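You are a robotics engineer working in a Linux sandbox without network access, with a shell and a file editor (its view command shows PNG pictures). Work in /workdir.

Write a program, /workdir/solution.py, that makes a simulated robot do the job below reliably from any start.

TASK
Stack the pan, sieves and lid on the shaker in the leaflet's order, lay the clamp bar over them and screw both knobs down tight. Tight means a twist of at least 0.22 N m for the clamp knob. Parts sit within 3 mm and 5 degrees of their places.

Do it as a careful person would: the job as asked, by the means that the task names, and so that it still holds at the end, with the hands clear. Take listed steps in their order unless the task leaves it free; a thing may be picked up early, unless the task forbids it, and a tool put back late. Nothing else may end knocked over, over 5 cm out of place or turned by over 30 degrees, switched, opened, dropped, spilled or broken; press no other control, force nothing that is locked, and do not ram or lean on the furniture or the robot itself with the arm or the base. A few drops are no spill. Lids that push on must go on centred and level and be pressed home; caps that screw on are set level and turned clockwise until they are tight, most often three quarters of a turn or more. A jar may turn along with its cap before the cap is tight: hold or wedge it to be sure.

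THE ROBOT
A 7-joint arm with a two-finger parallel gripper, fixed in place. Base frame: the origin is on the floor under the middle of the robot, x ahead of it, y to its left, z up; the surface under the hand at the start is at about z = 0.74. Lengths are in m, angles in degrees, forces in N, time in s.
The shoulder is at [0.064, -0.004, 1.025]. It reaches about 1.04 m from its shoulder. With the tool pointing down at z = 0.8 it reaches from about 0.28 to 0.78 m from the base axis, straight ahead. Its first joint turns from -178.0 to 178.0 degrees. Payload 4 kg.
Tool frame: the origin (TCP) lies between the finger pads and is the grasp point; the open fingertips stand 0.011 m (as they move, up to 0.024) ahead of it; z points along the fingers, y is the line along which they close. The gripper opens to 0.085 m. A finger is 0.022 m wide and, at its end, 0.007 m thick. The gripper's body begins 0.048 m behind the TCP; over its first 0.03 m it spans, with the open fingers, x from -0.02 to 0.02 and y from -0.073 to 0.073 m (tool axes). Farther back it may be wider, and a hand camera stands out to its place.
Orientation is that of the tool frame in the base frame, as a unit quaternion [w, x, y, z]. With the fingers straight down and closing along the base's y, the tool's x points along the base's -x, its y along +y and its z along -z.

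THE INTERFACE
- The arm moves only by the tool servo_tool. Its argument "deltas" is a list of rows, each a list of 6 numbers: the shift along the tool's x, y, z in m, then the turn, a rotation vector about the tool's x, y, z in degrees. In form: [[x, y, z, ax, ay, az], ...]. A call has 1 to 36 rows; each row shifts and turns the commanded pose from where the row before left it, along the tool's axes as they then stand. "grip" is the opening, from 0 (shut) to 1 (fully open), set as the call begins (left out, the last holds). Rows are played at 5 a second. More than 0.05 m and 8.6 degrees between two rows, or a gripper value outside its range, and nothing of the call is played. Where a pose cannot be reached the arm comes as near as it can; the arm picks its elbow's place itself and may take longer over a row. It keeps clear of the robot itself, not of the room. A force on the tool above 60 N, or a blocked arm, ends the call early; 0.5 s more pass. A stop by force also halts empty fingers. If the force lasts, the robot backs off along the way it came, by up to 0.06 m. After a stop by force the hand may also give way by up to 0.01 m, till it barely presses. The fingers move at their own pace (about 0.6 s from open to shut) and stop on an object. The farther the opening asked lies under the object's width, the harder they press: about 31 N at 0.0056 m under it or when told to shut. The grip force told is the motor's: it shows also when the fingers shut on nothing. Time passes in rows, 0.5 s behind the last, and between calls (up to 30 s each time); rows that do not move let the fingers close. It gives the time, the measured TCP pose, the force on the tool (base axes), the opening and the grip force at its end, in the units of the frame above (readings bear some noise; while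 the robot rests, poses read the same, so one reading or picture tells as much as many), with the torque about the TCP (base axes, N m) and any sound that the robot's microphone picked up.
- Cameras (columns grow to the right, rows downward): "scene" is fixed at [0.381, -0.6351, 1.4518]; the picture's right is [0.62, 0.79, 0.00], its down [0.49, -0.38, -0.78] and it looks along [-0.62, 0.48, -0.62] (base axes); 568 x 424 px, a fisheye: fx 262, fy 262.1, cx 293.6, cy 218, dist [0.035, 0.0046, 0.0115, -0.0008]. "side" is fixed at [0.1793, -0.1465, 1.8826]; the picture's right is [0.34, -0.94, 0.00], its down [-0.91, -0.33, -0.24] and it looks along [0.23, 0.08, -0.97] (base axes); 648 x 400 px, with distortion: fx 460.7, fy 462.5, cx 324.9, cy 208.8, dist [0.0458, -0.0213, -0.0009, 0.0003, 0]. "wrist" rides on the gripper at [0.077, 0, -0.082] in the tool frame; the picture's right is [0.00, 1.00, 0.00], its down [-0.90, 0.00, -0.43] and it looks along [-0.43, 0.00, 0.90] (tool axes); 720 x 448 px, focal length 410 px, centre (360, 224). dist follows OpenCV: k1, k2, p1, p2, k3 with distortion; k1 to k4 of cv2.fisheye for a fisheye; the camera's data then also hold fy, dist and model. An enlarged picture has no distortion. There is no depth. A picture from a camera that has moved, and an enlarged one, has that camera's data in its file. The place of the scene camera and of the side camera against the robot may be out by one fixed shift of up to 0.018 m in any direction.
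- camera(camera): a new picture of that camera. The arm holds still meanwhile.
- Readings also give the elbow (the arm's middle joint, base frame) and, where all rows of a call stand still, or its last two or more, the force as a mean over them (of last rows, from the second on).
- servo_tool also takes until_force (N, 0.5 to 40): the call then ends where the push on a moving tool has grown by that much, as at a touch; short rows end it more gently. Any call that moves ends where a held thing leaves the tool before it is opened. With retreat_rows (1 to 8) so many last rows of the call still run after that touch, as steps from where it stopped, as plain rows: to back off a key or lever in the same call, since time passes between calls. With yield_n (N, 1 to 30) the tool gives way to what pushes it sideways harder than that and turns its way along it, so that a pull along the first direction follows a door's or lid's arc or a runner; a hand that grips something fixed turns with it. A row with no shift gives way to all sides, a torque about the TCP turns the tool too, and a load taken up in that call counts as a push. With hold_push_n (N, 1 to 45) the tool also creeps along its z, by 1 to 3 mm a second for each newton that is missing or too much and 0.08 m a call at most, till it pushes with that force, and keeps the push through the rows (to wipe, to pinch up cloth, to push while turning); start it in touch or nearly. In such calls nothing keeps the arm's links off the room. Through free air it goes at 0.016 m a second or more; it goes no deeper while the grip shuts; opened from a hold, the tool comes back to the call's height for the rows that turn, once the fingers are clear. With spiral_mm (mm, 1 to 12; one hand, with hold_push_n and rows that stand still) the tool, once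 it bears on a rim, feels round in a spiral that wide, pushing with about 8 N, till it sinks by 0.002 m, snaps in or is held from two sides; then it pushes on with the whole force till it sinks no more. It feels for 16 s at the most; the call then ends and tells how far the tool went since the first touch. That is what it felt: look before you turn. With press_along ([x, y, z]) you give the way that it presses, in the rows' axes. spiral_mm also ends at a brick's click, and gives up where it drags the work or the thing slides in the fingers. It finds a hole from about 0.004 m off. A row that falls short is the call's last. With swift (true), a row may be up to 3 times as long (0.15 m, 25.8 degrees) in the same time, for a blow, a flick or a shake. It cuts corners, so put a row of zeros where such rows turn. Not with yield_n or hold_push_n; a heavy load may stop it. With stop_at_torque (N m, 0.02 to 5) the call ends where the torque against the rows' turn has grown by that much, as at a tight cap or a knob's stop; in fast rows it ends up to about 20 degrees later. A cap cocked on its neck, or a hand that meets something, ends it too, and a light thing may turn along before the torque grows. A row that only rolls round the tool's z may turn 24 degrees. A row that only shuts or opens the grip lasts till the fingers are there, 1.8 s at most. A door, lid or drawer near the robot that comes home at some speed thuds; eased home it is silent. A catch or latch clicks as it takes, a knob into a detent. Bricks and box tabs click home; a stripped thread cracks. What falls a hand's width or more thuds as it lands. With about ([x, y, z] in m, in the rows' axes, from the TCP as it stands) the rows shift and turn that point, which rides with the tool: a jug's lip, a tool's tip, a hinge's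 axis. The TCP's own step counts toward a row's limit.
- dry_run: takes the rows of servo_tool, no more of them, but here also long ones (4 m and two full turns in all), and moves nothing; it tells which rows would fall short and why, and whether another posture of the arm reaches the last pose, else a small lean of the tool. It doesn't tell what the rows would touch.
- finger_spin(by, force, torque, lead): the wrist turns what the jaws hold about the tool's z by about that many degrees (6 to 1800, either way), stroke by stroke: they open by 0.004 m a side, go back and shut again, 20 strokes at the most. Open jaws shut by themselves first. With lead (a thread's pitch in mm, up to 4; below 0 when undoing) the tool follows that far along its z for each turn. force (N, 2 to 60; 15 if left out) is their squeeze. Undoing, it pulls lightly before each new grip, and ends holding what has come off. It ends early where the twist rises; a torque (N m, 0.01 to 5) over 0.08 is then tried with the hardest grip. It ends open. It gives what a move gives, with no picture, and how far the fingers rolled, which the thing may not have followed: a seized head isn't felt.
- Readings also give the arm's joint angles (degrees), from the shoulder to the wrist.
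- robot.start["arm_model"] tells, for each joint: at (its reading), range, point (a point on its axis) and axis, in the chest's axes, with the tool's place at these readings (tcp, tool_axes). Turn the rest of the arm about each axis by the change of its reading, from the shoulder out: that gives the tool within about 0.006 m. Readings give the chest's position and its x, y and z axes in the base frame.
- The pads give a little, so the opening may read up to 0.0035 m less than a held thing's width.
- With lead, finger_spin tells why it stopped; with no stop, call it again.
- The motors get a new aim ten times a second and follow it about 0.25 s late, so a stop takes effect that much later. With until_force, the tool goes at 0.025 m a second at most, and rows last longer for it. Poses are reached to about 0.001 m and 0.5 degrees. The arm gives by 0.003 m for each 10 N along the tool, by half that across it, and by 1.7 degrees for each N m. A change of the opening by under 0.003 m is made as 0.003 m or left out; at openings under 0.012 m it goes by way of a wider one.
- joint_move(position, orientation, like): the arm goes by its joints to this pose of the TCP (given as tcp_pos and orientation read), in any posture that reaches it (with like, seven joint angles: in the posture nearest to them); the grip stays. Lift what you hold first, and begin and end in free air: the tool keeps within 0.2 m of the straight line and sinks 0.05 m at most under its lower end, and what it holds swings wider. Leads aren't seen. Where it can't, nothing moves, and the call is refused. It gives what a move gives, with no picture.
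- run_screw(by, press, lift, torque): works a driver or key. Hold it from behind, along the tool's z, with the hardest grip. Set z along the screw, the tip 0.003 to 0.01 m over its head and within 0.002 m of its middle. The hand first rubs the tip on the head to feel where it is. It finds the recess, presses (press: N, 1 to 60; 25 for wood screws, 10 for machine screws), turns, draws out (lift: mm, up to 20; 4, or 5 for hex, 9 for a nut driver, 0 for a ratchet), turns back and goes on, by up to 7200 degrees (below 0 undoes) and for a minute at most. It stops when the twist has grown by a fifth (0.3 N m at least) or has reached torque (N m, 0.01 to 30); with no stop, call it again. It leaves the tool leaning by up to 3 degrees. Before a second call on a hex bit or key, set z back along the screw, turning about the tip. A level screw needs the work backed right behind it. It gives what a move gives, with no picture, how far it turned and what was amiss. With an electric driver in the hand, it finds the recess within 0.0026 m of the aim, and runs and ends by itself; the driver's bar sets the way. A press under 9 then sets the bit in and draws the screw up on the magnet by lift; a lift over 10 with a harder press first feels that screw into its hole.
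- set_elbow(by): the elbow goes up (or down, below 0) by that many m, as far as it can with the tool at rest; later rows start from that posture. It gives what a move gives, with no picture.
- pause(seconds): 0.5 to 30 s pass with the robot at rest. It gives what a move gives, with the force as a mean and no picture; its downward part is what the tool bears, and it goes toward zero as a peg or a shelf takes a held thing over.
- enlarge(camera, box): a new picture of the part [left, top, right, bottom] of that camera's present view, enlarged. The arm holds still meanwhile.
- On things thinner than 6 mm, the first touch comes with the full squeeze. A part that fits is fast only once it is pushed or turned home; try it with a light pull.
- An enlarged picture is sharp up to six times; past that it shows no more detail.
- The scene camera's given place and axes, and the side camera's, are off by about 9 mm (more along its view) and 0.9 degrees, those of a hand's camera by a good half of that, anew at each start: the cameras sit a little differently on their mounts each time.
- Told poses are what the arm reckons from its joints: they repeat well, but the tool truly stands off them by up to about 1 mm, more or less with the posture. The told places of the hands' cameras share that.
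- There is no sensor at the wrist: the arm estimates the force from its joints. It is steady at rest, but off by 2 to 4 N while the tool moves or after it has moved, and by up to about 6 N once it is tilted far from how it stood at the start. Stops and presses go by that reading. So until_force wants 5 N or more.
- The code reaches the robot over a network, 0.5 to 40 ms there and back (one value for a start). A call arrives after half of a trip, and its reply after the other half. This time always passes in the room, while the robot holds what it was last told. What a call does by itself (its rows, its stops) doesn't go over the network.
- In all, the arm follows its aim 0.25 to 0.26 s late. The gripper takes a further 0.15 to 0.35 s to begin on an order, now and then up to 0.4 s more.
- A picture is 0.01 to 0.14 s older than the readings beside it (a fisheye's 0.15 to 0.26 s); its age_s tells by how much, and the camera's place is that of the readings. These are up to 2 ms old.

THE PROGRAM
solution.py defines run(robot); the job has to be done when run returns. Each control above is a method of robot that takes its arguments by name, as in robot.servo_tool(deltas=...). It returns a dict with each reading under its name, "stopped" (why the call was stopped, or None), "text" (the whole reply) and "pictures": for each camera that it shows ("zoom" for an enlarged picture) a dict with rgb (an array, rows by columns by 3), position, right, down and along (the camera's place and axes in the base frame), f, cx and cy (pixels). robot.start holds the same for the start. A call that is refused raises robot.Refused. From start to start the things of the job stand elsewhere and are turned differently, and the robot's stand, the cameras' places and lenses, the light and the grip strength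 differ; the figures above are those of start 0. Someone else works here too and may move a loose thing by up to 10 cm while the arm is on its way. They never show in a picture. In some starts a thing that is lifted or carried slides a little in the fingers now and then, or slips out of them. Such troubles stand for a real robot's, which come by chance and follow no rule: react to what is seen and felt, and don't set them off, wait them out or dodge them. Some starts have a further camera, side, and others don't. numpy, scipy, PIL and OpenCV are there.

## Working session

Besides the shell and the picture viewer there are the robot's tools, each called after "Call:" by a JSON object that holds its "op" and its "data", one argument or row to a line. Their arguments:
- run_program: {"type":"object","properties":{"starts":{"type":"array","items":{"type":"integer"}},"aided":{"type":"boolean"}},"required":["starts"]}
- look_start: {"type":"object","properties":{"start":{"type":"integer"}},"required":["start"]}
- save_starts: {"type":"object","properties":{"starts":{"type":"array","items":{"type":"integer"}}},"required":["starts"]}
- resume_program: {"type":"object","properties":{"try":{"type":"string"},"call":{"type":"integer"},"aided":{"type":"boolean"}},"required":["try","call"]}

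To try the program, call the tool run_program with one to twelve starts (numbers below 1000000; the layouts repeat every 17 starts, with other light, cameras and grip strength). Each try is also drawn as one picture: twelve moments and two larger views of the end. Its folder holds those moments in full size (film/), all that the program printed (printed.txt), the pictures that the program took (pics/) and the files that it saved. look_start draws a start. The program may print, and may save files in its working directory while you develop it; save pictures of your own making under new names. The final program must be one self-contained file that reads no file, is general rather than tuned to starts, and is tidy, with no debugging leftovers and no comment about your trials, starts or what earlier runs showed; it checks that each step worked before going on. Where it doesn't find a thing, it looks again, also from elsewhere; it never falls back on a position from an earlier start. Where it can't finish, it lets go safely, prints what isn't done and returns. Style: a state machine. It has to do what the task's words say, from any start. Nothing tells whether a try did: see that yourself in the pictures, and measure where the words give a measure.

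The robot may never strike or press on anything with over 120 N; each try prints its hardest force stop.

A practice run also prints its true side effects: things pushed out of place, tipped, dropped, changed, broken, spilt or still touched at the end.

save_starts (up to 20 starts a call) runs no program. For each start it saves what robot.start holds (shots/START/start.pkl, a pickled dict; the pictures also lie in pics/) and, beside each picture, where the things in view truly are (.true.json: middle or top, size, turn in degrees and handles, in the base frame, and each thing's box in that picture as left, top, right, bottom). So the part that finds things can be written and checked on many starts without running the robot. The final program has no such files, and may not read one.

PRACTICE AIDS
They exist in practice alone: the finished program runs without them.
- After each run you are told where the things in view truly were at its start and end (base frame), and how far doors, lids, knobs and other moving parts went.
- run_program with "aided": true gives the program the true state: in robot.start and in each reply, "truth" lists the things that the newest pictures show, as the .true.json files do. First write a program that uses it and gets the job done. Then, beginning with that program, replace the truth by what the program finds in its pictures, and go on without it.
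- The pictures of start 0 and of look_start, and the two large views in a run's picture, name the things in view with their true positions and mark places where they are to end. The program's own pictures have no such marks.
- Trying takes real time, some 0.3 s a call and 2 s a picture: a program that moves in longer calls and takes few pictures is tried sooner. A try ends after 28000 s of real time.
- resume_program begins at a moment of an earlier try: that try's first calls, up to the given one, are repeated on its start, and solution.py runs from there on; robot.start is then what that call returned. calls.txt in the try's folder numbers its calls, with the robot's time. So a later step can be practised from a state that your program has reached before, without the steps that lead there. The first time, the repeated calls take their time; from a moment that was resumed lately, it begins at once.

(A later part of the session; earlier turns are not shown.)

Call:
{"op": "run_program", "data": {
  "starts": [110,115],
  "aided": true
}}

```text
start 110: the program ran to its end; ended at 551 s after 201 calls; force stops 0; side effects: none; picture: runs/019_start110/film.png
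truly, at the start (base frame, m): catch pan middle [0.685, 0.105, 0.752], turned -91.0 degrees; purple sieve middle [0.419, 0.066, 0.752], turned -32.0 degrees; blue sieve middle [0.672, -0.388, 0.752], turned -2.0 degrees; green sieve middle [0.44, 0.355, 0.752], turned 166.0 degrees; yellow sieve middle [0.403, -0.373, 0.752], turned -117.0 degrees; orange sieve middle [0.593, 0.3, 0.752], turned 1.0 degrees; red sieve middle [0.762, -0.153, 0.752], turned -21.0 degrees; white sieve middle [0.477, 0.236, 0.752], turned -20.0 degrees; sieve lid middle [0.523, -0.405, 0.754], turned -1.0 degrees; clamp bar middle [0.647, -0.191, 0.746], turned 91.0 degrees; clamp knob middle [0.482, -0.286, 0.75], turned -5.0 degrees; clamp knob middle [0.59, 0.19, 0.75], turned -153.0 degrees
truly, at the end (base frame, m): catch pan middle [0.611, 0.459, 0.752], turned 21.0 degrees; purple sieve middle [0.419, 0.066, 0.752], turned -32.0 degrees; blue sieve middle [0.672, -0.388, 0.752], turned -2.0 degrees; green sieve middle [0.434, 0.522, 0.752], turned 165.0 degrees; yellow sieve middle [0.403, -0.373, 0.752], turned -117.0 degrees; orange sieve middle [0.593, 0.3, 0.752], turned 1.0 degrees; red sieve middle [0.762, -0.153, 0.752], turned -21.0 degrees; white sieve middle [0.55, -0.562, 0.752], turned -24.0 degrees; sieve lid middle [0.821, -0.35, 0.754], turned 65.0 degrees; clamp bar middle [0.647, -0.191, 0.746], turned 91.0 degrees; clamp knob middle [0.482, -0.286, 0.75], turned -5.0 degrees; clamp knob middle [0.587, 0.175, 0.75], turned -99.0 degrees
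#46 PICK pan - slip z98
#50 SEARCH pan - there is no clear way
pan pick l-0x put l-0 q[ 35  64 -28  42  25  78 -40] L(0, 1) pick l-10 S(0, 13) S(0, 1) L(0, 1) pick l-10 CARRY
green sieve pick l-40x put l85 q[  72   79   20  126  -12 -105  -25] L(180, 132) pick l-10 CARRY
white sieve pick l-40x put l-40 q[-24  65  14  54  33  59  84] L(0, 1023) pick l-10 CARRY
lid pick l-40x put l-40 q[-12  61   2  63  46  33 104] L(0, 837) pick l-10 CARRY
#179 PICK knob - slip z46
knob pick l-32x L(0, 285) pick l-10 CARRY

start 115: the program ran to its end; ended at 488 s after 192 calls; force stops 0; side effects: none; picture: runs/019_start115/film.png
truly, at the start (base frame, m): catch pan middle [0.525, 0.371, 0.752], turned 103.0 degrees; purple sieve middle [0.222, 0.029, 0.752], turned -12.0 degrees; blue sieve middle [0.282, -0.202, 0.752], turned 176.0 degrees; green sieve middle [0.314, 0.154, 0.752], turned -7.0 degrees; yellow sieve middle [0.292, -0.329, 0.752], turned -138.0 degrees; orange sieve middle [0.365, 0.262, 0.752], turned -102.0 degrees; red sieve middle [0.557, -0.43, 0.752], turned 127.0 degrees; white sieve middle [0.246, 0.281, 0.752], turned 157.0 degrees; sieve lid middle [0.389, -0.449, 0.754], turned 96.0 degrees; clamp bar middle [0.569, -0.24, 0.746], turned -86.0 degrees; clamp knob middle [0.184, -0.169, 0.75], turned -175.0 degrees; clamp knob middle [0.502, 0.084, 0.75], turned 78.0 degrees
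truly, at the end (base frame, m): catch pan middle [0.311, 0.431, 0.752], turned 105.0 degrees; purple sieve middle [0.222, 0.029, 0.752], turned -12.0 degrees; blue sieve middle [0.282, -0.202, 0.752], turned 176.0 degrees; green sieve middle [0.49, 0.37, 0.752], turned 22.0 degrees; yellow sieve middle [0.292, -0.329, 0.752], turned -138.0 degrees; orange sieve middle [0.365, 0.262, 0.752], turned -102.0 degrees; red sieve middle [0.557, -0.43, 0.752], turned 127.0 degrees; white sieve middle [0.492, 0.527, 0.752], turned 169.0 degrees; sieve lid middle [0.37, -0.471, 0.754], turned 100.0 degrees; clamp bar middle [0.569, -0.24, 0.746], turned -86.0 degrees; clamp knob middle [0.43, -0.261, 0.75], turned -167.0 degrees; clamp knob middle [0.502, 0.084, 0.75], turned 78.0 degrees
pan pick l-40x put l-40 q[ 68  70 -35  50  51 105  23] L(0, 1) pick l-10 CARRY
green sieve pick l-32x put l-32 q[ 48  73 -33  35  50 105  34] L(0, 189) pick l-10 CARRY
white sieve pick l-40x put l85 q[  50   75    0  120    0 -100    0] L(180, 206) pick l-10 CARRY
lid pick l-40x put l-40 q[-72  80  20  18 -46 114 -43] L(0, 903) pick l-10 CARRY
knob pick l-40x put l-41 q[-43  62  31  64 -45 100 -18] L(0, 395) pick l-10 CARRY
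```

```bash
cd /workdir; ls; wc -l src/*; cat mk.sh; ls runs | tail -20
```

```text
__pycache__
dev
mk.sh
pics
runs
shots
solution.py
src
start0
v
  122 src/a_base.py
  291 src/b_view.py
  382 src/c_find.py
  270 src/d_plan.py
   90 src/e_arm.py
  456 src/f_job.py
 1611 total
#!/bin/bash
# mk.sh | mk.sh final | mk.sh resume RUN CALL [experiment.py] | mk.sh with extra.py
cd /workdir
if [ "$1" = final ]; then cat src/*.py > solution.py; else cat src/*.py dev/foot.py > solution.py; fi
if [ "$1" = resume ]; then python3 -c "
import pickle,base64; s=pickle.load(open('runs/$2/snaps.pkl','rb'))[$3]; print('_RESUME =', ($3, base64.b64encode(s).decode()))" >> solution.py; [ -n "$4" ] && cat $4 >> solution.py; fi
if [ "$1" = with ]; then cat $2 >> solution.py; fi
python3 -m py_compile solution.py && wc -l solution.py
015_start108
015_start109
016_start102
016_start107
016_start110
016_start111
016_start112
016_start113
016_start114
016_start115
016_start116
016_start117
016_start118
016_start119
017_start110
017_start111
018_start110
018_start115
019_start110
019_start115
```

```bash
cd /workdir; cat src/a_base.py src/b_view.py
```

```text
"""Builds the sieve stack on the shaker, lays the clamp bar over it and screws both knobs tight.

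Everything is found with the wrist camera, whose mount is calibrated first on the bench's grain
and on the fingertips. Lengths are in m and angles in degrees. A pose is [x, y, z, heading, lean,
cant]; with all three angles at zero, the z axis of a part points up and that of the tool down.
"""
from dataclasses import dataclass, replace
from enum import Enum, auto
from functools import lru_cache
from itertools import islice, product, takewhile

import cv2
import numpy as np
from scipy.optimize import least_squares, linear_sum_assignment
from scipy.spatial import ConvexHull
from scipy.spatial.transform import Rotation

# Sizes of the parts. Heights count from a part's foot.
RIM_OUT, RIM_IN, FOOT_RADIUS, MESH_RADIUS = 0.040, 0.038, 0.0348, 0.0337
SIEVE_HIGH, SIEVE_FOOT, MESH_HIGH = 0.025, 0.007, 0.0076
LID_RADIUS, LID_DISC, LID_HIGH, LID_GRIP, LID_CAP = 0.0394, 0.0103, 0.028, 0.009, 0.0065
BAR_HALF, BAR_HIGH, BAR_HOLE, BAR_EYE = np.array([0.095, 0.016]), 0.012, 0.0052, 0.011
KNOB_HIGH, KNOB_RADIUS, KNOB_LOBE, KNOB_BORE, KNOB_BRASS = 0.0215, 0.0157, 0.001, 0.00416, 0.00619
KNOB_HUB, HUB_RADIUS = 0.0093, 0.0094
# Sizes of the shaker and the leaflet. Heights count from the bench.
PLATE_HALF, PLATE, SEAT_TOP, SEAT_IN, SEAT_OUT = np.array([0.09, 0.055]), 0.056, 0.0605, 0.0375, 0.0436
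ROD_SPAN, ROD_RADIUS, ROD_TOP, COLLAR_RADIUS, COLLAR_TOP = 0.075, 0.004, 0.237, 0.009, 0.211
LEAFLET_WIDE, LEAFLET_LONG, LEAFLET_SLOPE, LEAFLET_DEEP = 0.42, 0.303, 60.0, 0.195
BENCH_ABOUT, WORK_AREA = 0.74, np.array([[0.1, -0.8], [1.05, 0.7]])

# Colours as log(red / green), log(blue / green) in white light.
SIEVES = {'purple': (0.35, 0.56), 'blue': (-0.28, 0.54), 'green': (-0.55, -0.49), 'yellow': (0.22, -1.24),
          'orange': (0.72, -0.69), 'red': (1.05, -0.15), 'white': (0.0, 0.0)}
WOOD, TEAL, BRASS, GREY = np.float32([(0.11, -0.24), (-0.47, 0.08), (0.2, -0.8), (0.0, 0.0)])
TOOL_DOWN = np.diag([1.0, -1.0, -1.0])
UP = np.array([0.0, 0.0, 1.0])


# ---------------------------------------------------------------- geometry

def wrap(angle, period=360.0):
    return (angle + period / 2) % period - period / 2


def turn(heading, lean=0.0, cant=0.0):
    h, l, c = np.radians([heading, -lean, cant])
    ch, sh, cl, sl, cc, sc = np.cos(h), np.sin(h), np.cos(l), np.sin(l), np.cos(c), np.sin(c)
    return np.array([[ch * cl, ch * sl * sc - sh * cc, ch * sl * cc + sh * sc],
                     [sh * cl, sh * sl * sc + ch * cc, sh * sl * cc - ch * sc],
                     [-sl, cl * sc, cl * cc]])


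def frame(pose):
    """The 4 x 4 matrix of a pose."""
    matrix = np.eye(4)
    matrix[:3, :3], matrix[:3, 3] = turn(*pose[3:]), pose[:3]
    return matrix


def pose_of(matrix):
    heading, pitch, cant = Rotation.from_matrix(matrix[:3, :3]).as_euler('ZYX', degrees=True)
    return np.r_[matrix[:3, 3], heading, -pitch, cant]


def carried(matrix, points):
    return np.asarray(points) @ matrix[:3, :3].T + matrix[:3, 3]


def local(matrix, points):
    return (np.asarray(points) - matrix[:3, 3]) @ matrix[:3, :3]


def raised(pose, by):
    return np.asarray(pose, float) + [0, 0, by, 0, 0, 0]


def tilt_of(pose):
    return np.degrees(np.arccos(np.clip(turn(*pose[3:])[2, 2], -1, 1)))


def circle(radius, height=0.0, centre=(0.0, 0.0), count=60):
    """Points of a level circle, their tangents and their outward directions."""
    angle = np.arange(count) * 2 * np.pi / count
    out = np.stack([np.cos(angle), np.sin(angle), np.zeros(count)], 1)
    return radius * out + [*centre, height], np.cross(UP, out), out


def segment(start, end, count=12):
    """Points of a straight edge, clear of its ends, and their tangents."""
    start, end = np.asarray(start, float), np.asarray(end, float)
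    points = start + np.linspace(0.08, 0.92, count)[:, None] * (end - start)
    return points, np.tile((end - start) / np.linalg.norm(end - start), (count, 1))


def corners(xs, ys, zs):
    return np.array([[x, y, z] for x in xs for y in ys for z in zs])


def prism(radius, low, high, centre=(0.0, 0.0)):
    """The corners of a twelve-sided prism round an upright cylinder."""
    return np.concatenate([circle(1.035 * radius, height, centre, 12)[0] for height in (low, high)])


# ---------------------------------------------------------------- the hand

def tip_depth(gap):
    """How far the fingertips stand below the TCP: they swing on links as the hand opens."""
    swing = np.arcsin(gap / 0.114 - 0.103)
    return 0.024 + 0.057 * (np.cos(swing) - 0.995)


def finger_solids(gap):
    """Corners of convex pieces that enclose the fingers, in the axes of the tool's pose."""
    tip, inner = -tip_depth(gap), gap / 2
    solids = []
    for side in (-1, 1):
        pad = corners((-0.011, 0.011), (side * inner, side * (inner + 0.007)), (tip, tip + 0.038))
        back = corners((-0.009, 0.009), (side * inner, side * (inner + 0.014)), (tip + 0.008, tip + 0.04))
        link = np.r_[corners((-0.019, 0.019), (side * inner, side * (inner + 0.027)), (tip + 0.041,)),
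                     corners((-0.019, 0.019), (side * 0.01, side * (0.066 + 0.12 * gap)), (0.058 - 0.3 * gap, 0.09))]
        solids += [pad, back, link]
    return solids


# ---------------------------------------------------------------- pictures

FINE = 0.25     # pixels between the samples across an edge


class View:
    """A wrist picture with the camera's pose; mount is its correction in the camera's own axes."""

    def __init__(self, picture, tool, gap, mount):
        self.rgb, self.tool, self.gap = picture['rgb'], tool, gap
        self.focal, self.centre = picture['f'], np.array([picture['cx'], picture['cy']])
        axes = np.array([picture['right'], picture['down'], picture['along']]).T
        self.told = np.array(picture['position']), Rotation.from_matrix(axes).as_matrix()
        self.tone = cv2.GaussianBlur(np.sqrt(self.rgb.astype(np.float32)), (0, 0), 0.6)
        soft = np.log(cv2.GaussianBlur(self.rgb.astype(np.float32), (0, 0), 1.0) + 6)
        self.hue, self.light = soft[..., ::2] - soft[..., 1:2], soft.mean(2)
        self.remount(mount)

    def remount(self, mount):
        self.eye = self.told[0] + self.told[1] @ mount[:3]
        self.axes = self.told[1] @ Rotation.from_rotvec(mount[3:6]).as_matrix()

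    def pixels(self, points):
        seen = (np.asarray(points) - self.eye) @ self.axes
        return self.centre + self.focal * seen[..., :2] / np.maximum(seen[..., 2:], 1e-3)

    def on_level(self, pixels, height):
        """Where the rays through these pixels meet a level plane."""
        flat = (np.asarray(pixels, float) - self.centre) / self.focal
        rays = flat @ self.axes[:, :2].T + self.axes[:, 2]
        return self.eye + rays * ((height - self.eye[2]) / rays[..., 2:])

    def read(self, image, points):
        """An image's values where these points are seen, and zero outside the picture."""
        pixels = self.pixels(points).astype(np.float32)
        if pixels.ndim == 2:
            return cv2.remap(image, pixels[None], None, cv2.INTER_LINEAR)[0]
        return cv2.remap(image, pixels, None, cv2.INTER_LINEAR)

    def clear_of(self, solids=()):
        """A mask of the pixels that neither the fingers nor these convex solids cover."""
        mask = np.ones(self.rgb.shape[:2], np.float32)
        fingers = [carried(self.tool, solid) for solid in finger_solids(self.gap)]
        for solid in [*fingers, *solids]:
            depth = (solid - self.eye) @ self.axes[:, 2] - 0.02
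            front, behind = np.flatnonzero(depth > 0), np.flatnonzero(depth <= 0)
            cuts = [solid[i] + (solid[j] - solid[i]) * depth[i] / (depth[i] - depth[j]) for i in front for j in behind]
            if len(front):
                cv2.fillConvexPoly(mask, cv2.convexHull(self.pixels([*solid[front], *cuts]).astype(np.int32)), 0)
        return cv2.erode(mask, np.ones((7, 7)), borderValue=0)

    def balance(self, wood):
        """Takes the light's colour out of the hue, and measures lightness against the bench's."""
        self.bench = (np.linalg.norm((self.hue - wood) * [2, 1], axis=2) < 0.17).astype(np.float32)
        self.hue = self.hue - wood + WOOD
        lit = self.light[(self.bench > 0) & (self.clear_of() > 0)]
        self.light = self.light - (np.percentile(lit, 60) if lit.size > 5000 else np.percentile(self.light, 70))

    def like(self, colour):
        """From 0 to 1 for each pixel: how near it is to this colour."""
        return np.exp(-(colour_miss(self.hue, colour) / 0.15) ** 2)


def colour_miss(hue, colour):
    """The distance of a hue from a colour, which gloss may pale and shade may deepen."""
    colour = np.float32(colour)
    depth = np.clip(hue @ colour / max(colour @ colour, 1e-6), 0.6, 1.8)
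    return np.linalg.norm(hue - depth[..., None] * colour, axis=-1)


def wood_hue(views):
    """The bench's hue in this light: the commonest warm colour in these pictures."""
    hues = np.concatenate([view.hue[::4, ::4][view.light[::4, ::4] > 4] for view in views])
    warm = hues[hues[:, 0] - hues[:, 1] > np.percentile(hues[:, 0] - hues[:, 1], 60)]
    return np.median(warm, 0).astype(np.float32)


class Chart:
    """A raster of a level plane, with rows along x, on which several views are laid over one another."""

    def __init__(self, views, masks, area, height, step=0.00125):
        self.views, self.origin, self.step = views, np.r_[area[0], height], step
        self.shape = tuple(int(count) for count in (area[1] - area[0]) / self.step)
        self.weights = [self.lay(view, mask) / (view.eye[2] - height) ** 2 for view, mask in zip(views, masks)]
        self.seen = (sum(self.weights) > 0.5).astype(np.float32)

    def lay(self, view, image):
        seen = view.axes.T @ np.column_stack([(0, self.step, 0), (self.step, 0, 0), self.origin - view.eye])
        homography = np.vstack([view.focal * seen[:2] + view.centre[:, None] * seen[2], seen[2]])
        return cv2.warpPerspective(image, homography, self.shape[::-1], flags=cv2.INTER_LINEAR | cv2.WARP_INVERSE_MAP)

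    def blend(self, layers):
        return sum(layer * weight for layer, weight in zip(layers, self.weights)) / (sum(self.weights) + 1e-3)

    def mean(self, image_of):
        return self.blend(self.lay(view, np.float32(image_of(view))) for view in self.views)

    def offsets(self, reach):
        """The x and y of the cells of a square kernel."""
        line = np.arange(-int(reach / self.step) - 1, int(reach / self.step) + 2, dtype=np.float32) * self.step
        return np.meshgrid(line, line, indexing='ij')

    def average(self, layer, kernel, weight=1.0):
        """A layer's weighted mean under a kernel round each cell; it fades where most of that is unseen."""
        kernel = np.float32(kernel) / np.sum(kernel)
        seen = np.maximum(cv2.filter2D(self.seen, -1, kernel, borderType=cv2.BORDER_CONSTANT), 0.6)
        return cv2.filter2D(layer, -1, np.float32(kernel * weight), borderType=cv2.BORDER_CONSTANT) / seen

    def in_ring(self, layer, inner, outer):
        radius = np.hypot(*self.offsets(outer))
        return self.average(layer, (radius >= inner) & (radius <= outer))

    def round_edges(self, inner, outer):
        """From 0 to 1 for each cell: how well edges run round it between these radii."""
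        slopes = []
        for view in self.views:
            tone = self.lay(view, view.tone)
            dx, dy = (cv2.Sobel(tone, -1, *order, scale=0.125) for order in ((0, 1), (1, 0)))
            xx, yy, xy = (cv2.transform(product, np.ones((1, 3))) for product in (dx * dx, dy * dy, dx * dy))
            slopes.append(np.stack([xx - yy, 2 * xy]) / (xx + yy + 0.1))
        x, y = self.offsets(outer)
        ring, angle = (np.hypot(x, y) >= inner) & (np.hypot(x, y) <= outer), 2 * np.arctan2(y, x)
        return sum(self.average(layer, ring, wave(angle)) for layer, wave in zip(self.blend(slopes), (np.cos, np.sin)))

    def peaks(self, score, least, apart):
        """The x and y of the score's summits, the highest first."""
        score, places = score.copy(), []
        while score.max() > least and len(places) < 40:
            row, column = np.unravel_index(score.argmax(), score.shape)
            places.append(self.origin[:2] + self.step * np.array([row, column]))
            cv2.circle(score, (int(column), int(row)), int(apart / self.step), 0, -1)
        return places


def edge_profiles(view, points, tangents, offsets, rising):
    """For each model point, its normal in the picture, and how sure an edge is at these offsets along it."""
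    pixels = view.pixels(points)
    along = view.pixels(points + 1e-4 * tangents) - pixels
    along /= np.linalg.norm(along, axis=1, keepdims=True) + 1e-12
    normal = along[:, ::-1] * [1, -1]
    comb = pixels[:, None] + np.r_[offsets[0] - FINE, offsets, offsets[-1] + FINE][:, None] * normal[:, None]
    tone = np.mean([cv2.remap(view.tone, (comb + shift * along[:, None]).astype(np.float32), None, cv2.INTER_CUBIC,
                              borderMode=cv2.BORDER_REPLICATE) for shift in range(-3, 4)], 0)
    slope = cv2.GaussianBlur(tone[:, 2:] - tone[:, :-2], (7, 1), 1.5) / (2 * FINE)
    strength = slope.mean(2).clip(0) * 1.7 if rising else np.linalg.norm(slope, axis=2)
    peaks = strength * (strength >= cv2.dilate(strength, np.ones((1, 7))))
    return normal, peaks ** 2 / (peaks ** 2 + 0.2 ** 2)


def blurred_edges(edges, blur):
    """For each offset, the surest edge near it, faded by its distance; and that distance in pixels."""
    shifts = np.arange(-int(2.5 * blur / FINE), int(2.5 * blur / FINE) + 1)
    padded = np.pad(edges, ((0, 0), (shifts[-1], shifts[-1])))
    near = np.lib.stride_tricks.sliding_window_view(padded, len(shifts), 1) * np.exp(-0.5 * (shifts * FINE / blur) ** 2)
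    return near.max(2), shifts[near.argmax(2)] * FINE


def best_steps(edges, slopes, taken, blurs):
    """The further steps of a pose that lay most model points on edges, and the share that they lay there.

    slopes tells how far each step moves each point along its normal. A swarm of trials is narrowed
    down over the blurs, since a plain descent would catch on a neighbouring edge.
    """
    rows, size = np.arange(len(edges)), len(taken)
    chance = np.random.default_rng(0)

    def columns(steps):
        return np.clip(np.rint(steps @ slopes.T / FINE).astype(int) + edges.shape[1] // 2, 0, edges.shape[1] - 1)

    best, scatter = np.zeros((100, size)), 2.0 * blurs[0]
    for blur in blurs:
        shape = np.linalg.cholesky(np.linalg.inv(slopes.T @ slopes / (len(edges) * scatter ** 2) + np.eye(size)))
        trials = np.r_[best, (best + chance.normal(size=(30, *best.shape)) @ shape.T).reshape(-1, size)]
        sure, pull = blurred_edges(edges, blur)
        best = trials[np.argsort(0.004 * ((trials + taken) ** 2).sum(1) - sure[rows, columns(trials)].mean(1))[:100]]
        scatter = 0.4 * blur
    steps = best[0]
    for _ in range(4):
        at = columns(steps)
        weights, aims = sure[rows, at] ** 2, (at - edges.shape[1] // 2) * FINE + pull[rows, at]
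        steps = np.linalg.solve(slopes.T * weights @ slopes + np.eye(size), slopes.T @ (weights * aims) - taken)
    return steps, sure[rows, columns(steps)].mean()


def fit_outline(views, masks, outline, pose, spread, reach, pivot=None, rising=False):
    """Fits a pose to the edges that lie within reach pixels. Returns it, and the share of points on edges.

    outline(eye) gives the points and tangents of the edges that show from a place in the thing's
    own axes. spread tells how far the pose may be off, along and about the axes of the pivot
    frame, which is its own if none is given.
    """
    pivot = frame(pose) if pivot is None else pivot
    rest, moves = np.linalg.inv(pivot) @ frame(pose), np.diag(np.asarray(spread, float))[np.flatnonzero(spread)]
    taken, share = np.zeros(len(moves)), 0.0

    def placed(steps):
        return pivot @ frame(steps @ moves) @ rest

    for blurs in (np.geomspace(max(reach / 5, 1.5), 0.8, 5), (1.0, 0.7, 0.7)):
        offsets = FINE * np.arange(-int(reach / FINE), int(reach / FINE) + 1)
        matrix, edges, slopes = placed(taken), [], []
        for view, mask in zip(views, masks):
            points, tangents = outline(local(matrix, view.eye))
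            shown = view.read(mask, carried(matrix, points)) > 0.9
            if shown.sum() >= 4:
                points, tangents = points[shown], tangents[shown] @ matrix[:3, :3].T
                normal, profiles = edge_profiles(view, carried(matrix, points), tangents, offsets, rising)
                moved = [view.pixels(carried(placed(taken + 0.01 * step), points)) for step in np.eye(len(moves))]
                slopes.append(100 * ((moved - view.pixels(carried(matrix, points))) * normal).sum(2).T)
                edges.append(profiles)
        if sum(map(len, edges)) < 20:
            return np.array(pose, float), 0.0
        steps, share = best_steps(np.concatenate(edges), np.concatenate(slopes), taken, blurs)
        taken, reach = taken + steps, 5
    return pose_of(placed(taken)), share


# ---------------------------------------------------------------- calibration

def level_grid(low, high, height, step):
    x, y = np.meshgrid(np.arange(low[0], high[0], step), np.arange(low[1], high[1], step), indexing='ij')
    return np.stack([x, y, np.full_like(x, height)], -1)


def grain_matches(views, bench, search):
    """Pairs of pixels in two views that show the same patch of the bench's grain."""
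    step, half = 0.0012, 16
    grid = level_grid((0.1, -0.8), (1.0, 0.6), bench, step)
    grains, usable, matches = [], [], []
    for view in views:
        light = view.read(np.log(view.rgb.mean(2, dtype=np.float32) + 6), grid)
        grains.append(cv2.GaussianBlur(light, (0, 0), 1.0) - cv2.GaussianBlur(light, (0, 0), 5.0))
        bare = view.read(view.bench * (view.light > -0.7), grid)
        usable.append(cv2.blur(bare, (45, 45))[48:-48:28, 48:-48:28] > 0.985)
    for i, j in zip(*np.triu_indices(len(views), 1)):
        pairs = []
        for a, b in np.argwhere(usable[i] & usable[j]) * 28 + 48:
            wide = half + search
            score = cv2.matchTemplate(grains[j][a - wide:a + wide + 1, b - wide:b + wide + 1],
                                      grains[i][a - half:a + half + 1, b - half:b + half + 1], cv2.TM_CCOEFF_NORMED)
            k, m = np.unravel_index(score.argmax(), score.shape)
            if score[k, m] > 0.7 and 0 < min(k, m) and max(k, m) < 2 * search:
                shift = [at - search + 0.5 * (line[0] - line[2]) / min(line[0] - 2 * line[1] + line[2], -1e-6)
                         for at, line in ((k, score[k - 1:k + 2, m]), (m, score[k, m - 1:m + 2]))]
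                pairs.append([views[i].pixels(grid[a, b]), views[j].pixels(grid[a, b] + step * np.r_[shift, 0])])
        if len(pairs) > 3:
            matches.append((views[i], views[j], np.array(pairs)))
    return matches


def fingertip_edges(gap):
    """The edges of the two pads that stand against the background, running with it on their left."""
    tip, edges = -tip_depth(gap), []
    for side in (-1, 1):
        y = side * gap / 2
        ends = [((0.006, y, tip), (-0.006, y, tip)), ((-0.011, y, tip + 0.008), (-0.011, y, tip + 0.024)),
                ((0.0101, y + side * 0.0055, tip + 0.0022), (0.0101, y + side * 0.0015, tip + 0.0022))]
        edges += [segment(*pair[::side], 8) for pair in ends]
    return [np.concatenate(column) for column in zip(*edges)]


def calibrate(views, mount, bench):
    """The camera's mount and the bench's height that make the views agree; None if they cannot."""
    def misses(mount, bench):
        for view in views:
            view.remount(mount)
        return np.concatenate([(one.on_level(pairs[:, 0], bench) - other.on_level(pairs[:, 1], bench))[:, :2]
                               for one, other, pairs in matches]).ravel() * 1000

    def solve(function, first):
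        return least_squares(function, first, loss='soft_l1', f_scale=0.5, x_scale=1e-3).x

    for search in (30, 4):
        matches = grain_matches(views, bench, search)
        if sum(len(match[2]) for match in matches) < 60:
            return None
        *mount, bench = solve(lambda x: np.r_[misses(x[:6], x[6]), 30 * x[:6]], np.r_[mount, bench])
        mount = np.array(mount)
        misses(mount, bench)
    view = views[-1]
    own_tone, view.tone = view.tone, np.sort([other.tone for other in views], 0)[len(views) // 2:].mean(0)
    hand, share = fit_outline([view], [np.ones_like(view.light)], lambda eye: fingertip_edges(view.gap),
                              pose_of(view.tool), [0.002, 0.002, 0.003, 0, 0, 0], 10, rising=True)
    view.tone = own_tone
    if share > 0.6:
        told = np.median([(other.tool[:3, 3] - other.told[0]) @ other.told[1] for other in views], 0)
        mount[:3] += told - (hand[:3] - view.told[0]) @ view.told[1]
        bench = solve(lambda x: misses(mount, x[0]), [bench])[0]
    return (mount, bench) if np.median(np.abs(misses(mount, bench))) < 1.5 else None
```

```bash
cd /workdir; cat src/c_find.py
```

```text
# ---------------------------------------------------------------- outlines

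def joined(*edges):
    return tuple(np.concatenate(column) for column in zip(*edges))


def arc(eye, radius, height, side=0, centre=(0.0, 0.0), count=60):
    """A level circle, or its half that faces the eye (side 1) or faces away (side -1)."""
    points, tangents, out = circle(radius, height, centre, count)
    chosen = side * ((eye - points) * out).sum(1) >= 0
    return points[chosen], tangents[chosen]


def flanks(eye, radius, low, high, centre=(0.0, 0.0), count=8):
    """The two lines in which an upright cylinder is outlined."""
    across = np.cross(UP, np.r_[eye[:2] - centre, 0])
    across *= radius / (np.linalg.norm(across) + 1e-9)
    return joined(*(segment(np.r_[centre, low] + side * across, np.r_[centre, high] + side * across, count)
                    for side in (-1, 1)))


def rectangle(half, height, count=16):
    x, y = half
    ring = [(x, y, height), (-x, y, height), (-x, -y, height), (x, -y, height)]
    return joined(*(segment(ring[i - 1], ring[i], count if i % 2 else max(4, int(count * y / x))) for i in range(4)))


def passing(eye, points, height):
    """How far from the axis the rays from these points to the eye pass a level plane."""
    return np.linalg.norm((points + (eye - points) * (height - points[:, 2:]) / (eye[2] - points[:, 2:]))[:, :2], axis=1)


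def foot_outline(eye, top):
    """Pan, sieve or lid from below."""
    step, tangents = arc(eye, RIM_OUT, SIEVE_FOOT, count=90)
    shown = passing(eye, step, 0.0) > FOOT_RADIUS + 0.001
    return joined(arc(eye, FOOT_RADIUS, 0.0, count=90), (step[shown], tangents[shown]), arc(eye, RIM_OUT, top, 1))


def pan_outline(eye):
    if eye[2] < 0:
        return foot_outline(eye, SIEVE_HIGH)
    return joined(arc(eye, RIM_OUT, SIEVE_HIGH - 0.001, -1, count=90), arc(eye, RIM_IN, SIEVE_HIGH, count=90),
                  arc(eye, RIM_OUT, SIEVE_FOOT - 0.0004, 1, count=90))


def sieve_outline(eye):
    if eye[2] < 0:
        return joined(pan_outline(eye), arc(eye, MESH_RADIUS, 0.0))
    mesh, tangents = arc(eye, MESH_RADIUS, MESH_HIGH)
    shown = passing(eye, mesh, SIEVE_HIGH) < RIM_IN - 0.002
    return joined(pan_outline(eye), (mesh[shown], tangents[shown]))


def lid_outline(eye):
    if eye[2] < 0:
        return foot_outline(eye, LID_DISC)
    return joined(arc(eye, LID_RADIUS, LID_DISC, count=90), arc(eye, LID_CAP, LID_HIGH, count=24),
                  arc(eye, LID_GRIP - 0.0003, LID_DISC - 0.0005, 1, count=24))


def bar_outline(eye):
    face = BAR_HIGH if eye[2] > 0 else 0.0
    holes = [arc(eye, BAR_HOLE, face, 0, (side * ROD_SPAN, 0), 16) for side in (-1, 1)]
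    return joined(rectangle(BAR_HALF, face, 24), arc(eye, BAR_EYE, face, count=30), *holes)


def knob_outline(eye):
    _, forward, out = circle(1.0, count=72)
    angle = 6 * np.arctan2(out[:, 1:2], out[:, :1])
    radius = KNOB_RADIUS + KNOB_LOBE * np.cos(angle)
    points, tangents = radius * out, radius * forward - 6 * KNOB_LOBE * np.sin(angle) * out
    tangents /= np.linalg.norm(tangents, axis=1, keepdims=True)
    near = ((eye - points) * np.cross(tangents, UP)).sum(1, keepdims=True) > 0
    points += np.where(near == (eye[2] > 0), KNOB_HUB * UP, (KNOB_HIGH - 0.0012) * UP - 0.0007 * out)
    face, brass = (KNOB_HIGH, KNOB_BRASS) if eye[2] > 0 else (0.0, HUB_RADIUS)
    return joined((points, tangents), arc(eye, KNOB_BORE, face, count=24), arc(eye, brass, face, count=24))


def shaker_outline(eye):
    rods = [flanks(eye, ROD_RADIUS, PLATE + 0.02, ROD_TOP, (side * ROD_SPAN, 0), 16) for side in (-1, 1)]
    return joined(arc(eye, SEAT_OUT, SEAT_TOP, -1), arc(eye, SEAT_OUT, PLATE, 1), arc(eye, SEAT_IN, SEAT_TOP, 1),
                  arc(eye, SEAT_IN, PLATE, -1), rectangle(PLATE_HALF, PLATE), *rods)


def on_leaflet(across, up):
    """A point of the leaflet's face, by its shares of the width from the left and of the length from the foot."""
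    slope = np.radians(LEAFLET_SLOPE)
    return np.stack([up * LEAFLET_LONG * np.cos(slope), (0.5 - across) * LEAFLET_WIDE, up * LEAFLET_LONG * np.sin(slope)], -1)


def leaflet_solid(pose):
    return carried(frame(pose), np.r_[corners((0, LEAFLET_DEEP), (-LEAFLET_WIDE / 2, LEAFLET_WIDE / 2), (0,)),
                                      [on_leaflet(0, 1), on_leaflet(1, 1)]])


def rod_solids(pose):
    return [carried(frame(pose), prism(*size, (side * ROD_SPAN, 0))) for side in (-1, 1)
            for size in ((ROD_RADIUS, PLATE, ROD_TOP), (COLLAR_RADIUS, COLLAR_TOP - 0.01, COLLAR_TOP))]


def shaker_solids(pose):
    body = np.r_[corners((-0.1, 0.1), (-0.078, 0.078), (0, 0.04)), corners((-0.118, 0.118), (-0.055, 0.055), (0,)),
                 corners((-0.09, 0.09), (-0.055, 0.055), (SEAT_TOP,))]
    return [carried(frame(pose), body), *rod_solids(pose)]


# ---------------------------------------------------------------- the shaker and the leaflet

def find_shaker(views, bench):
    """The shaker's pose on the bench, with its x axis through the rods; None if it is not seen."""
    masks = [view.clear_of() for view in views]
    chart = Chart(views, masks, WORK_AREA, bench + SEAT_TOP - 0.002)
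    light, teal = chart.mean(lambda view: view.light), chart.mean(lambda view: view.like(TEAL))
    dark = np.minimum(chart.in_ring(light, 0.02, 0.033), chart.in_ring(light, 0.047, 0.053)) - chart.in_ring(light, 0.038, 0.043)
    score = dark.clip(0, 0.5) * chart.in_ring(teal, 0.06, 0.11).clip(0, 0.2) * 10
    for place in chart.peaks(score, 0.15, 0.05):
        collars, _, out = circle(ROD_SPAN, bench + COLLAR_TOP - 0.003, place, 180)
        brass = sum(view.read(cv2.blur(view.like(BRASS) * (1 - view.bench), (11, 11)), collars) for view in views)
        x, y, _ = out[(brass + np.roll(brass, 90)).argmax()]
        pose, share = fit_outline(views, masks, shaker_outline, [*place, bench, np.degrees(np.arctan2(y, x)), 0, 0],
                                  [0.004, 0.004, 0, 4, 0, 0], 12)
        if share > 0.4:
            return pose
    return None


def find_leaflet(views, bench):
    """The pose of the middle of the leaflet's foot, with its x axis to the back; None if it is not seen."""
    masks = [view.clear_of() for view in views]
    chart = Chart(views, masks, WORK_AREA + [[0, -0.1], [0, 0.1]], bench, 0.004)
    wood = chart.mean(lambda view: view.bench)
    paper = chart.mean(lambda view: (1 - view.bench) * (view.light > -0.45))
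    x, y = chart.offsets(LEAFLET_WIDE / 2 + 0.03)
    best = 0.0, None
    for heading in np.arange(-42.0, 42.1, 1.5):
        back, across = np.tensordot(turn(heading)[:2, :2].T, [x, y], 1)
        within, foot, front = np.abs(across) < LEAFLET_WIDE / 2, (back > 0) & (back < 0.012), (back < 0) & (back > -0.015)
        beside = ~within & foot & (np.abs(across) < LEAFLET_WIDE / 2 + 0.03)
        score = (chart.average(paper, within & foot) * chart.average(wood, within & front)
                 * (1 - 0.5 * chart.average(paper, beside)) * np.cos(np.radians(heading)) ** 2)
        if score.max() > best[0]:
            best = score.max(), np.array([*chart.peaks(score, 0.0, 2.0)[0], bench, heading, 0, 0])
    return best[1] if best[0] > 0.3 else None


def find_top(views, bench):
    """The corners of the bench's top, as far as it is seen."""
    chart = Chart(views, [view.clear_of() for view in views], WORK_AREA, bench, 0.005)
    wood = cv2.morphologyEx(np.uint8(chart.mean(lambda view: view.bench) > 0.6), cv2.MORPH_OPEN, np.ones((5, 5)))
    outline = cv2.convexHull(max(cv2.findContours(wood, cv2.RETR_EXTERNAL, cv2.CHAIN_APPROX_SIMPLE)[0], key=cv2.contourArea))
    return chart.origin + chart.step * np.pad(outline[:, 0, ::-1], ((0, 0), (0, 1)))


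def read_order(view, leaflet):
    """The sieves' colours in the order of the leaflet's panels 3 to 9; None if they are not clear."""
    across, up = np.meshgrid(np.linspace(-0.05, 0.05, 15), np.linspace(-0.04, 0.04, 11))
    panels = np.stack([on_leaflet(0.12 + 0.192 * (panel % 5) + across, 0.76 - 0.29 * (panel // 5) + up).reshape(-1, 3)
                       for panel in range(2, 2 + len(SIEVES))])
    hues = view.read(view.hue, carried(frame(leaflet), panels))
    shown = view.read(view.clear_of(), carried(frame(leaflet), panels))
    nearest = np.argmin([colour_miss(hues, colour) for colour in SIEVES.values()], 0)
    shares = np.stack([((nearest == index) * shown).mean(1) for index in range(len(SIEVES))], 1)
    rows, columns = linear_sum_assignment(shares, maximize=True)
    return [list(SIEVES)[column] for column in columns] if shares[rows, columns].min() > 0.12 else None


# ---------------------------------------------------------------- loose parts

@dataclass(frozen=True, eq=False)
class Kind:
    """A shape of part, and how it is gripped."""
    outline: object
    solid: np.ndarray
    radius: float
    period: float       # the turn after which it looks the same; 0 if it is round
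    waist: float        # from its foot up to where it is widest
    aside: float        # from its axis to the line of the grip
    tips: float         # from its foot up to the fingertips
    width: float        # the fingers' gap when they hold it
    opening: float      # their gap when they come and go
    cants: tuple = (0,)


SIEVE = Kind(sieve_outline, np.r_[prism(FOOT_RADIUS, 0, SIEVE_FOOT), prism(RIM_OUT, SIEVE_FOOT, SIEVE_HIGH)], RIM_OUT,
             period=0, waist=0.016, aside=0.0385, tips=0.012, width=0.0035, opening=0.02)
PAN = replace(SIEVE, outline=pan_outline)
LID = Kind(lid_outline, np.r_[prism(RIM_OUT, 0, LID_DISC), prism(LID_GRIP, LID_DISC, LID_HIGH)], RIM_OUT,
           period=0, waist=0.0085, aside=0.0, tips=0.014, width=0.018, opening=0.038)
BAR = Kind(bar_outline, corners(*np.outer(BAR_HALF, (-1, 1)), (0, BAR_HIGH)), BAR_HALF[1],
           period=180, waist=0.006, aside=0.0, tips=0.002, width=0.032, opening=0.046, cants=(0, 5, -5, 10, -10, 15, -15))
KNOB = Kind(knob_outline, np.r_[prism(HUB_RADIUS, 0, KNOB_HUB), prism(KNOB_RADIUS + KNOB_LOBE, KNOB_HUB, KNOB_HIGH)],
            KNOB_RADIUS, period=60, waist=0.0154, aside=0.0, tips=0.007, width=0.0296, opening=0.046)


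@dataclass
class Sighting:
    """A part as seen; doubts tells for each name that it may have how badly the name fits."""
    kind: Kind
    pose: np.ndarray
    share: float
    doubts: dict


def sampled(views, masks, image_of, points):
    """The median of what the views show at these points; None where too little of them is seen."""
    values = np.concatenate([view.read(image_of(view), points)[view.read(mask, points) > 0.9]
                             for view, mask in zip(views, masks)])
    return np.median(values, 0) if len(values) >= 0.25 * len(points) else None


def settle(views, masks, kind, pose):
    """Fits a part that stands about at this pose."""
    return fit_outline(views, masks, kind.outline, pose, [0.002, 0.002, 0.0005, 8 if kind.period else 0, 0, 0], 8)


def fit_held(view, kind, hold):
    """Fits a part that lies about so in the fingers: it may have slid along the pads and turned between them."""
    pinch = view.tool @ frame([0, 0, 0.006 - tip_depth(kind.width), 0, 0, 0])
    return fit_outline([view], [view.clear_of()], kind.outline, pose_of(view.tool @ hold),
                       [0.002, 0.0006, 0.002, 1.5, 3, 1.2 + max(kind.cants) / 8], 24, pinch)


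def fit_near(views, kind, pose):
    """Fits a part that lies about at this pose, perhaps askew."""
    return fit_outline(views, [view.clear_of() for view in views], kind.outline, pose,
                       [0.003, 0.003, 0.003, {BAR: 2, KNOB: 8}.get(kind, 0), 3, 3], 24)


def fit_on_rod(view, pose):
    """Fits a knob that sits upright on its rod, at this pose or above it."""
    fits = [fit_outline([view], [view.clear_of()], knob_outline, raised(np.r_[pose[:3], heading, 0, 0], rise),
                        [0.0004, 0.0004, 0.003, 8, 0, 0], 12) for heading in (0, 20, 40) for rise in (0, 0.007, 0.014)]
    return max(fits, key=lambda fit: fit[1])


def sieve_doubts(views, masks, pose):
    """Tells the sieves by the wall's colour, and the pan from the white sieve by its bright, smooth floor."""
    wall = carried(frame(pose), circle(0.0365, 0.016)[0])
    floor = carried(frame(pose), np.concatenate([circle(r, MESH_HIGH, count=20)[0] for r in (0.006, 0.012, 0.018, 0.022)]))
    hue, light = (sampled(views, masks, image_of, wall) for image_of in (lambda view: view.hue, lambda view: view.light))
    floor_light = sampled(views, masks, lambda view: view.light, floor)
    rough = sampled(views, masks, lambda view: np.abs(view.tone - cv2.GaussianBlur(view.tone, (0, 0), 2))[..., 1], floor)
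    if hue is None or floor_light is None:
        return {}
    doubts = {f'{name} sieve': colour_miss(hue, colour) / 0.25 for name, colour in SIEVES.items()}
    meshed = np.clip((light - floor_light - 0.1) / 0.4, -0.6, 0.6) + np.clip(np.log(rough / 0.07) / 1.2, -0.6, 0.6)
    doubts['pan'] = doubts['white sieve'] + max(meshed, 0)
    doubts['white sieve'] += max(-meshed, 0)
    return doubts


def find_round(views, masks, area, floor):
    """Sieves, pan and lid that stand at this height."""
    found = []
    chart = Chart(views, masks, area, floor + LID_DISC)
    light = chart.mean(lambda view: view.light)
    grip = (chart.in_ring(light, 0.022, 0.036) - chart.in_ring(light, 0.0, 0.008)) / 0.5
    for place in chart.peaks(chart.round_edges(0.0385, 0.0415) * grip.clip(0, 1), 0.35, 0.04):
        found.append(Sighting(LID, *settle(views, masks, LID, [*place, floor, 0, 0, 0]), {'lid': 0.0}))
    chart = Chart(views, masks, area, floor + SIEVE_HIGH)
    for place in chart.peaks(chart.round_edges(0.037, 0.041), 0.4, 0.012):
        pose, share = settle(views, masks, SIEVE, [*place, floor, 0, 0, 0])
        found.append(Sighting(SIEVE, pose, share, sieve_doubts(views, masks, pose)))
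    return found


def find_knobs(views, masks, area, floor):
    chart = Chart(views, masks, area, floor + KNOB_HIGH)
    dark = chart.mean(lambda view: np.clip(-view.light / 0.4, 0, 1) * view.like(GREY))
    warm = chart.mean(lambda view: np.clip(view.hue[..., 0] - view.hue[..., 1], 0, 0.5) / 0.5)
    score = (chart.in_ring(dark, 0.008, 0.013) * (1 - chart.in_ring(dark, 0.024, 0.03))
             * np.minimum(1.5 * chart.in_ring(warm, 0.004, 0.006), 1))
    return [Sighting(KNOB, *max((settle(views, masks, KNOB, [*place, floor, heading, 0, 0]) for heading in (0, 20, 40)),
                                key=lambda fit: fit[1]), {'knob': 0.0}) for place in chart.peaks(score, 0.25, 0.025)]


def find_bars(views, masks, area, floor):
    chart = Chart(views, masks, area, floor + BAR_HIGH - 0.002)
    teal = cv2.morphologyEx(np.uint8(chart.mean(lambda view: view.like(TEAL)) > 0.4), cv2.MORPH_OPEN, np.ones((3, 3)))
    teal = cv2.morphologyEx(teal, cv2.MORPH_CLOSE, np.ones((9, 9)))
    found = []
    for contour in cv2.findContours(teal, cv2.RETR_EXTERNAL, cv2.CHAIN_APPROX_SIMPLE)[0]:
        box = chart.origin[:2] + chart.step * cv2.boxPoints(cv2.minAreaRect(contour))[:, ::-1]
        short, long = sorted((box[1] - box[0], box[2] - box[1]), key=np.linalg.norm)
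        length, heading = np.linalg.norm(long), np.degrees(np.arctan2(long[1], long[0]))
        if 0.11 < length < 0.22 and 0.022 < np.linalg.norm(short) < 0.05:
            unseen = long * (BAR_HALF[0] / length - 0.5)
            fits = [settle(views, masks, BAR, [*(box.mean(0) + side * unseen), floor, heading, 0, 0]) for side in (0, -1, 1)]
            found.append(Sighting(BAR, *max(fits, key=lambda fit: fit[1]), {'bar': 0.0}))
    return found


def on_wood(views, masks, sighting):
    """Whether a fair part of what lies round a sighting is the bench."""
    around = carried(frame(sighting.pose), circle(sighting.kind.radius + 0.018)[0])
    wood = np.concatenate([view.read(view.bench, around)[view.read(mask, around) > 0.9] for view, mask in zip(views, masks)])
    return len(wood) > 0 and wood.mean() > 0.25


def find_parts(views, masks, area, floor, least):
    """The parts that stand upright and fit with at least this share; of two that would overlap, the better."""
    found = [sighting for finder in (find_round, find_knobs, find_bars) for sighting in finder(views, masks, area, floor)]
    kept = []
    for one in sorted(found, key=lambda sighting: -sighting.share):
        apart = all(np.linalg.norm(one.pose[:2] - other.pose[:2]) > 0.8 * (one.kind.radius + other.kind.radius) for other in kept)
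        if apart and one.share > least + 0.05 * (one.kind is KNOB) and on_wood(views, masks, one):
            kept.append(one)
    return kept


# ---------------------------------------------------------------- parts that have fallen

def evidence_of(view, kind, colour, known, top):
    """From -1 to 1 for each pixel: how much it speaks for a part of this colour, and not for the known solids."""
    like = view.like(colour)
    if kind is KNOB:
        like = np.maximum(like * np.clip(-view.light / 0.4, 0, 1), view.like(BRASS))
    evidence = np.where(view.bench > 0, -1.0, np.where(view.clear_of(known) > 0, 0.4 + 0.6 * like, 0.8 * like - 0.4))
    return cv2.GaussianBlur(np.float32(evidence) * (view.clear_of() - view.clear_of([top])), (0, 0), 1.5)


def fill_silhouettes(views, evidences, kind, middle, bench):
    """The pose near this place whose silhouettes cover most evidence, and that evidence per area of the part."""
    chance, hull = np.random.default_rng(0), ConvexHull(kind.solid - kind.waist * UP)
    a, b, c = hull.points[hull.simplices].transpose(1, 0, 2)
    areas = np.linalg.norm(np.cross(b - a, c - a), axis=1)
    faces = np.searchsorted(np.cumsum(areas) / areas.sum(), np.linspace(0.001, 0.999, 240))
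    surface = np.einsum('pk,pkx->px', chance.dirichlet((1, 1, 1), len(faces)), hull.points[hull.simplices[faces]])
    places, turns = np.tile(middle, (2500, 1)), Rotation.from_quat(chance.normal(size=(2500, 4)))
    for scatter in np.geomspace(0.3, 0.02, 12):
        places = places + chance.normal(size=places.shape) * scatter * np.abs(kind.solid).max()
        turns = Rotation.from_rotvec(chance.normal(size=places.shape) * scatter) * turns
        axes = turns.as_matrix()
        points = surface @ axes.transpose(0, 2, 1)
        places[:, 2] = np.maximum(places[:, 2], bench - points[..., 2].min(1))
        scores = 0.0
        for view, evidence in zip(views, evidences):
            sight = (view.eye - middle) / np.linalg.norm(view.eye - middle)
            facing = np.abs(sight @ axes @ hull.equations[faces, :3].T)
            scores = scores + 2 * (facing * view.read(evidence, points + places[:, None])).mean(1) / len(views)
        best = np.argsort(-scores)[:100].repeat(15)
        places, turns = places[best], turns[best]
    matrix = np.eye(4)
    matrix[:3, :3], matrix[:3, 3] = turns[0].as_matrix(), places[0]
    return pose_of(matrix @ frame([0, 0, -kind.waist, 0, 0, 0])), scores.max()


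def find_fallen(views, kind, colour, known, top, area, levels):
    """Looks for a part in any attitude, on the bench's top or on these levels. Returns its pose and share."""
    bench, height = top[0, 2], kind.solid[:, 2].max()
    evidences = {view: evidence_of(view, kind, colour, known, top) for view in views}
    masks = {view: view.clear_of() for view in views}
    blobs = []
    for level in (bench, *levels):
        chart = Chart(views, masks.values(), area, level + 0.015, 0.002)
        layer = chart.mean(evidences.get)
        inside = chart.in_ring(layer, 0, 0.9 * kind.radius).clip(0)
        score = inside * (1 - chart.in_ring(layer, 1.4 * kind.radius, 2 * kind.radius))
        blobs += [np.r_[place, level + 0.015] for place in chart.peaks(score, 0.15, 2 * kind.radius)[:3]]
    best = None, 0.0
    for blob in blobs:
        near = [view for view in views if view.read(masks[view], blob[None])[0] > 0.5]
        if len(near) < 2:
            continue
        pose, cover = fill_silhouettes(near, [evidences[view] for view in near], kind, blob, bench)
        middle = carried(frame(pose), kind.waist * UP)
        guesses = [frame(pose), frame(pose) @ frame([0, 0, height, 0, 0, 180]),
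                   frame([*middle[:2], bench, pose[3], 0, 0]), frame([*middle[:2], bench + height, pose[3], 0, 180])]
        for guess, spin in product(guesses if cover > 0.2 else (), (0, 20, 40) if kind is KNOB else (0,)):
            pose, share = fit_near(near, kind, pose_of(guess @ frame([0, 0, 0, spin, 0, 0])))
            if share > 0.4:
                pose, share = fit_near(near, kind, pose)
            solid = carried(frame(pose), kind.solid)
            apart = min(np.linalg.norm(solid.mean(0) - other.mean(0)) for other in known) > 0.012
            if share > best[1] and apart and solid[:, 2].min() > bench - 0.004:
                best = pose, share
        if best[1] > 0.75:
            break
    return best
```

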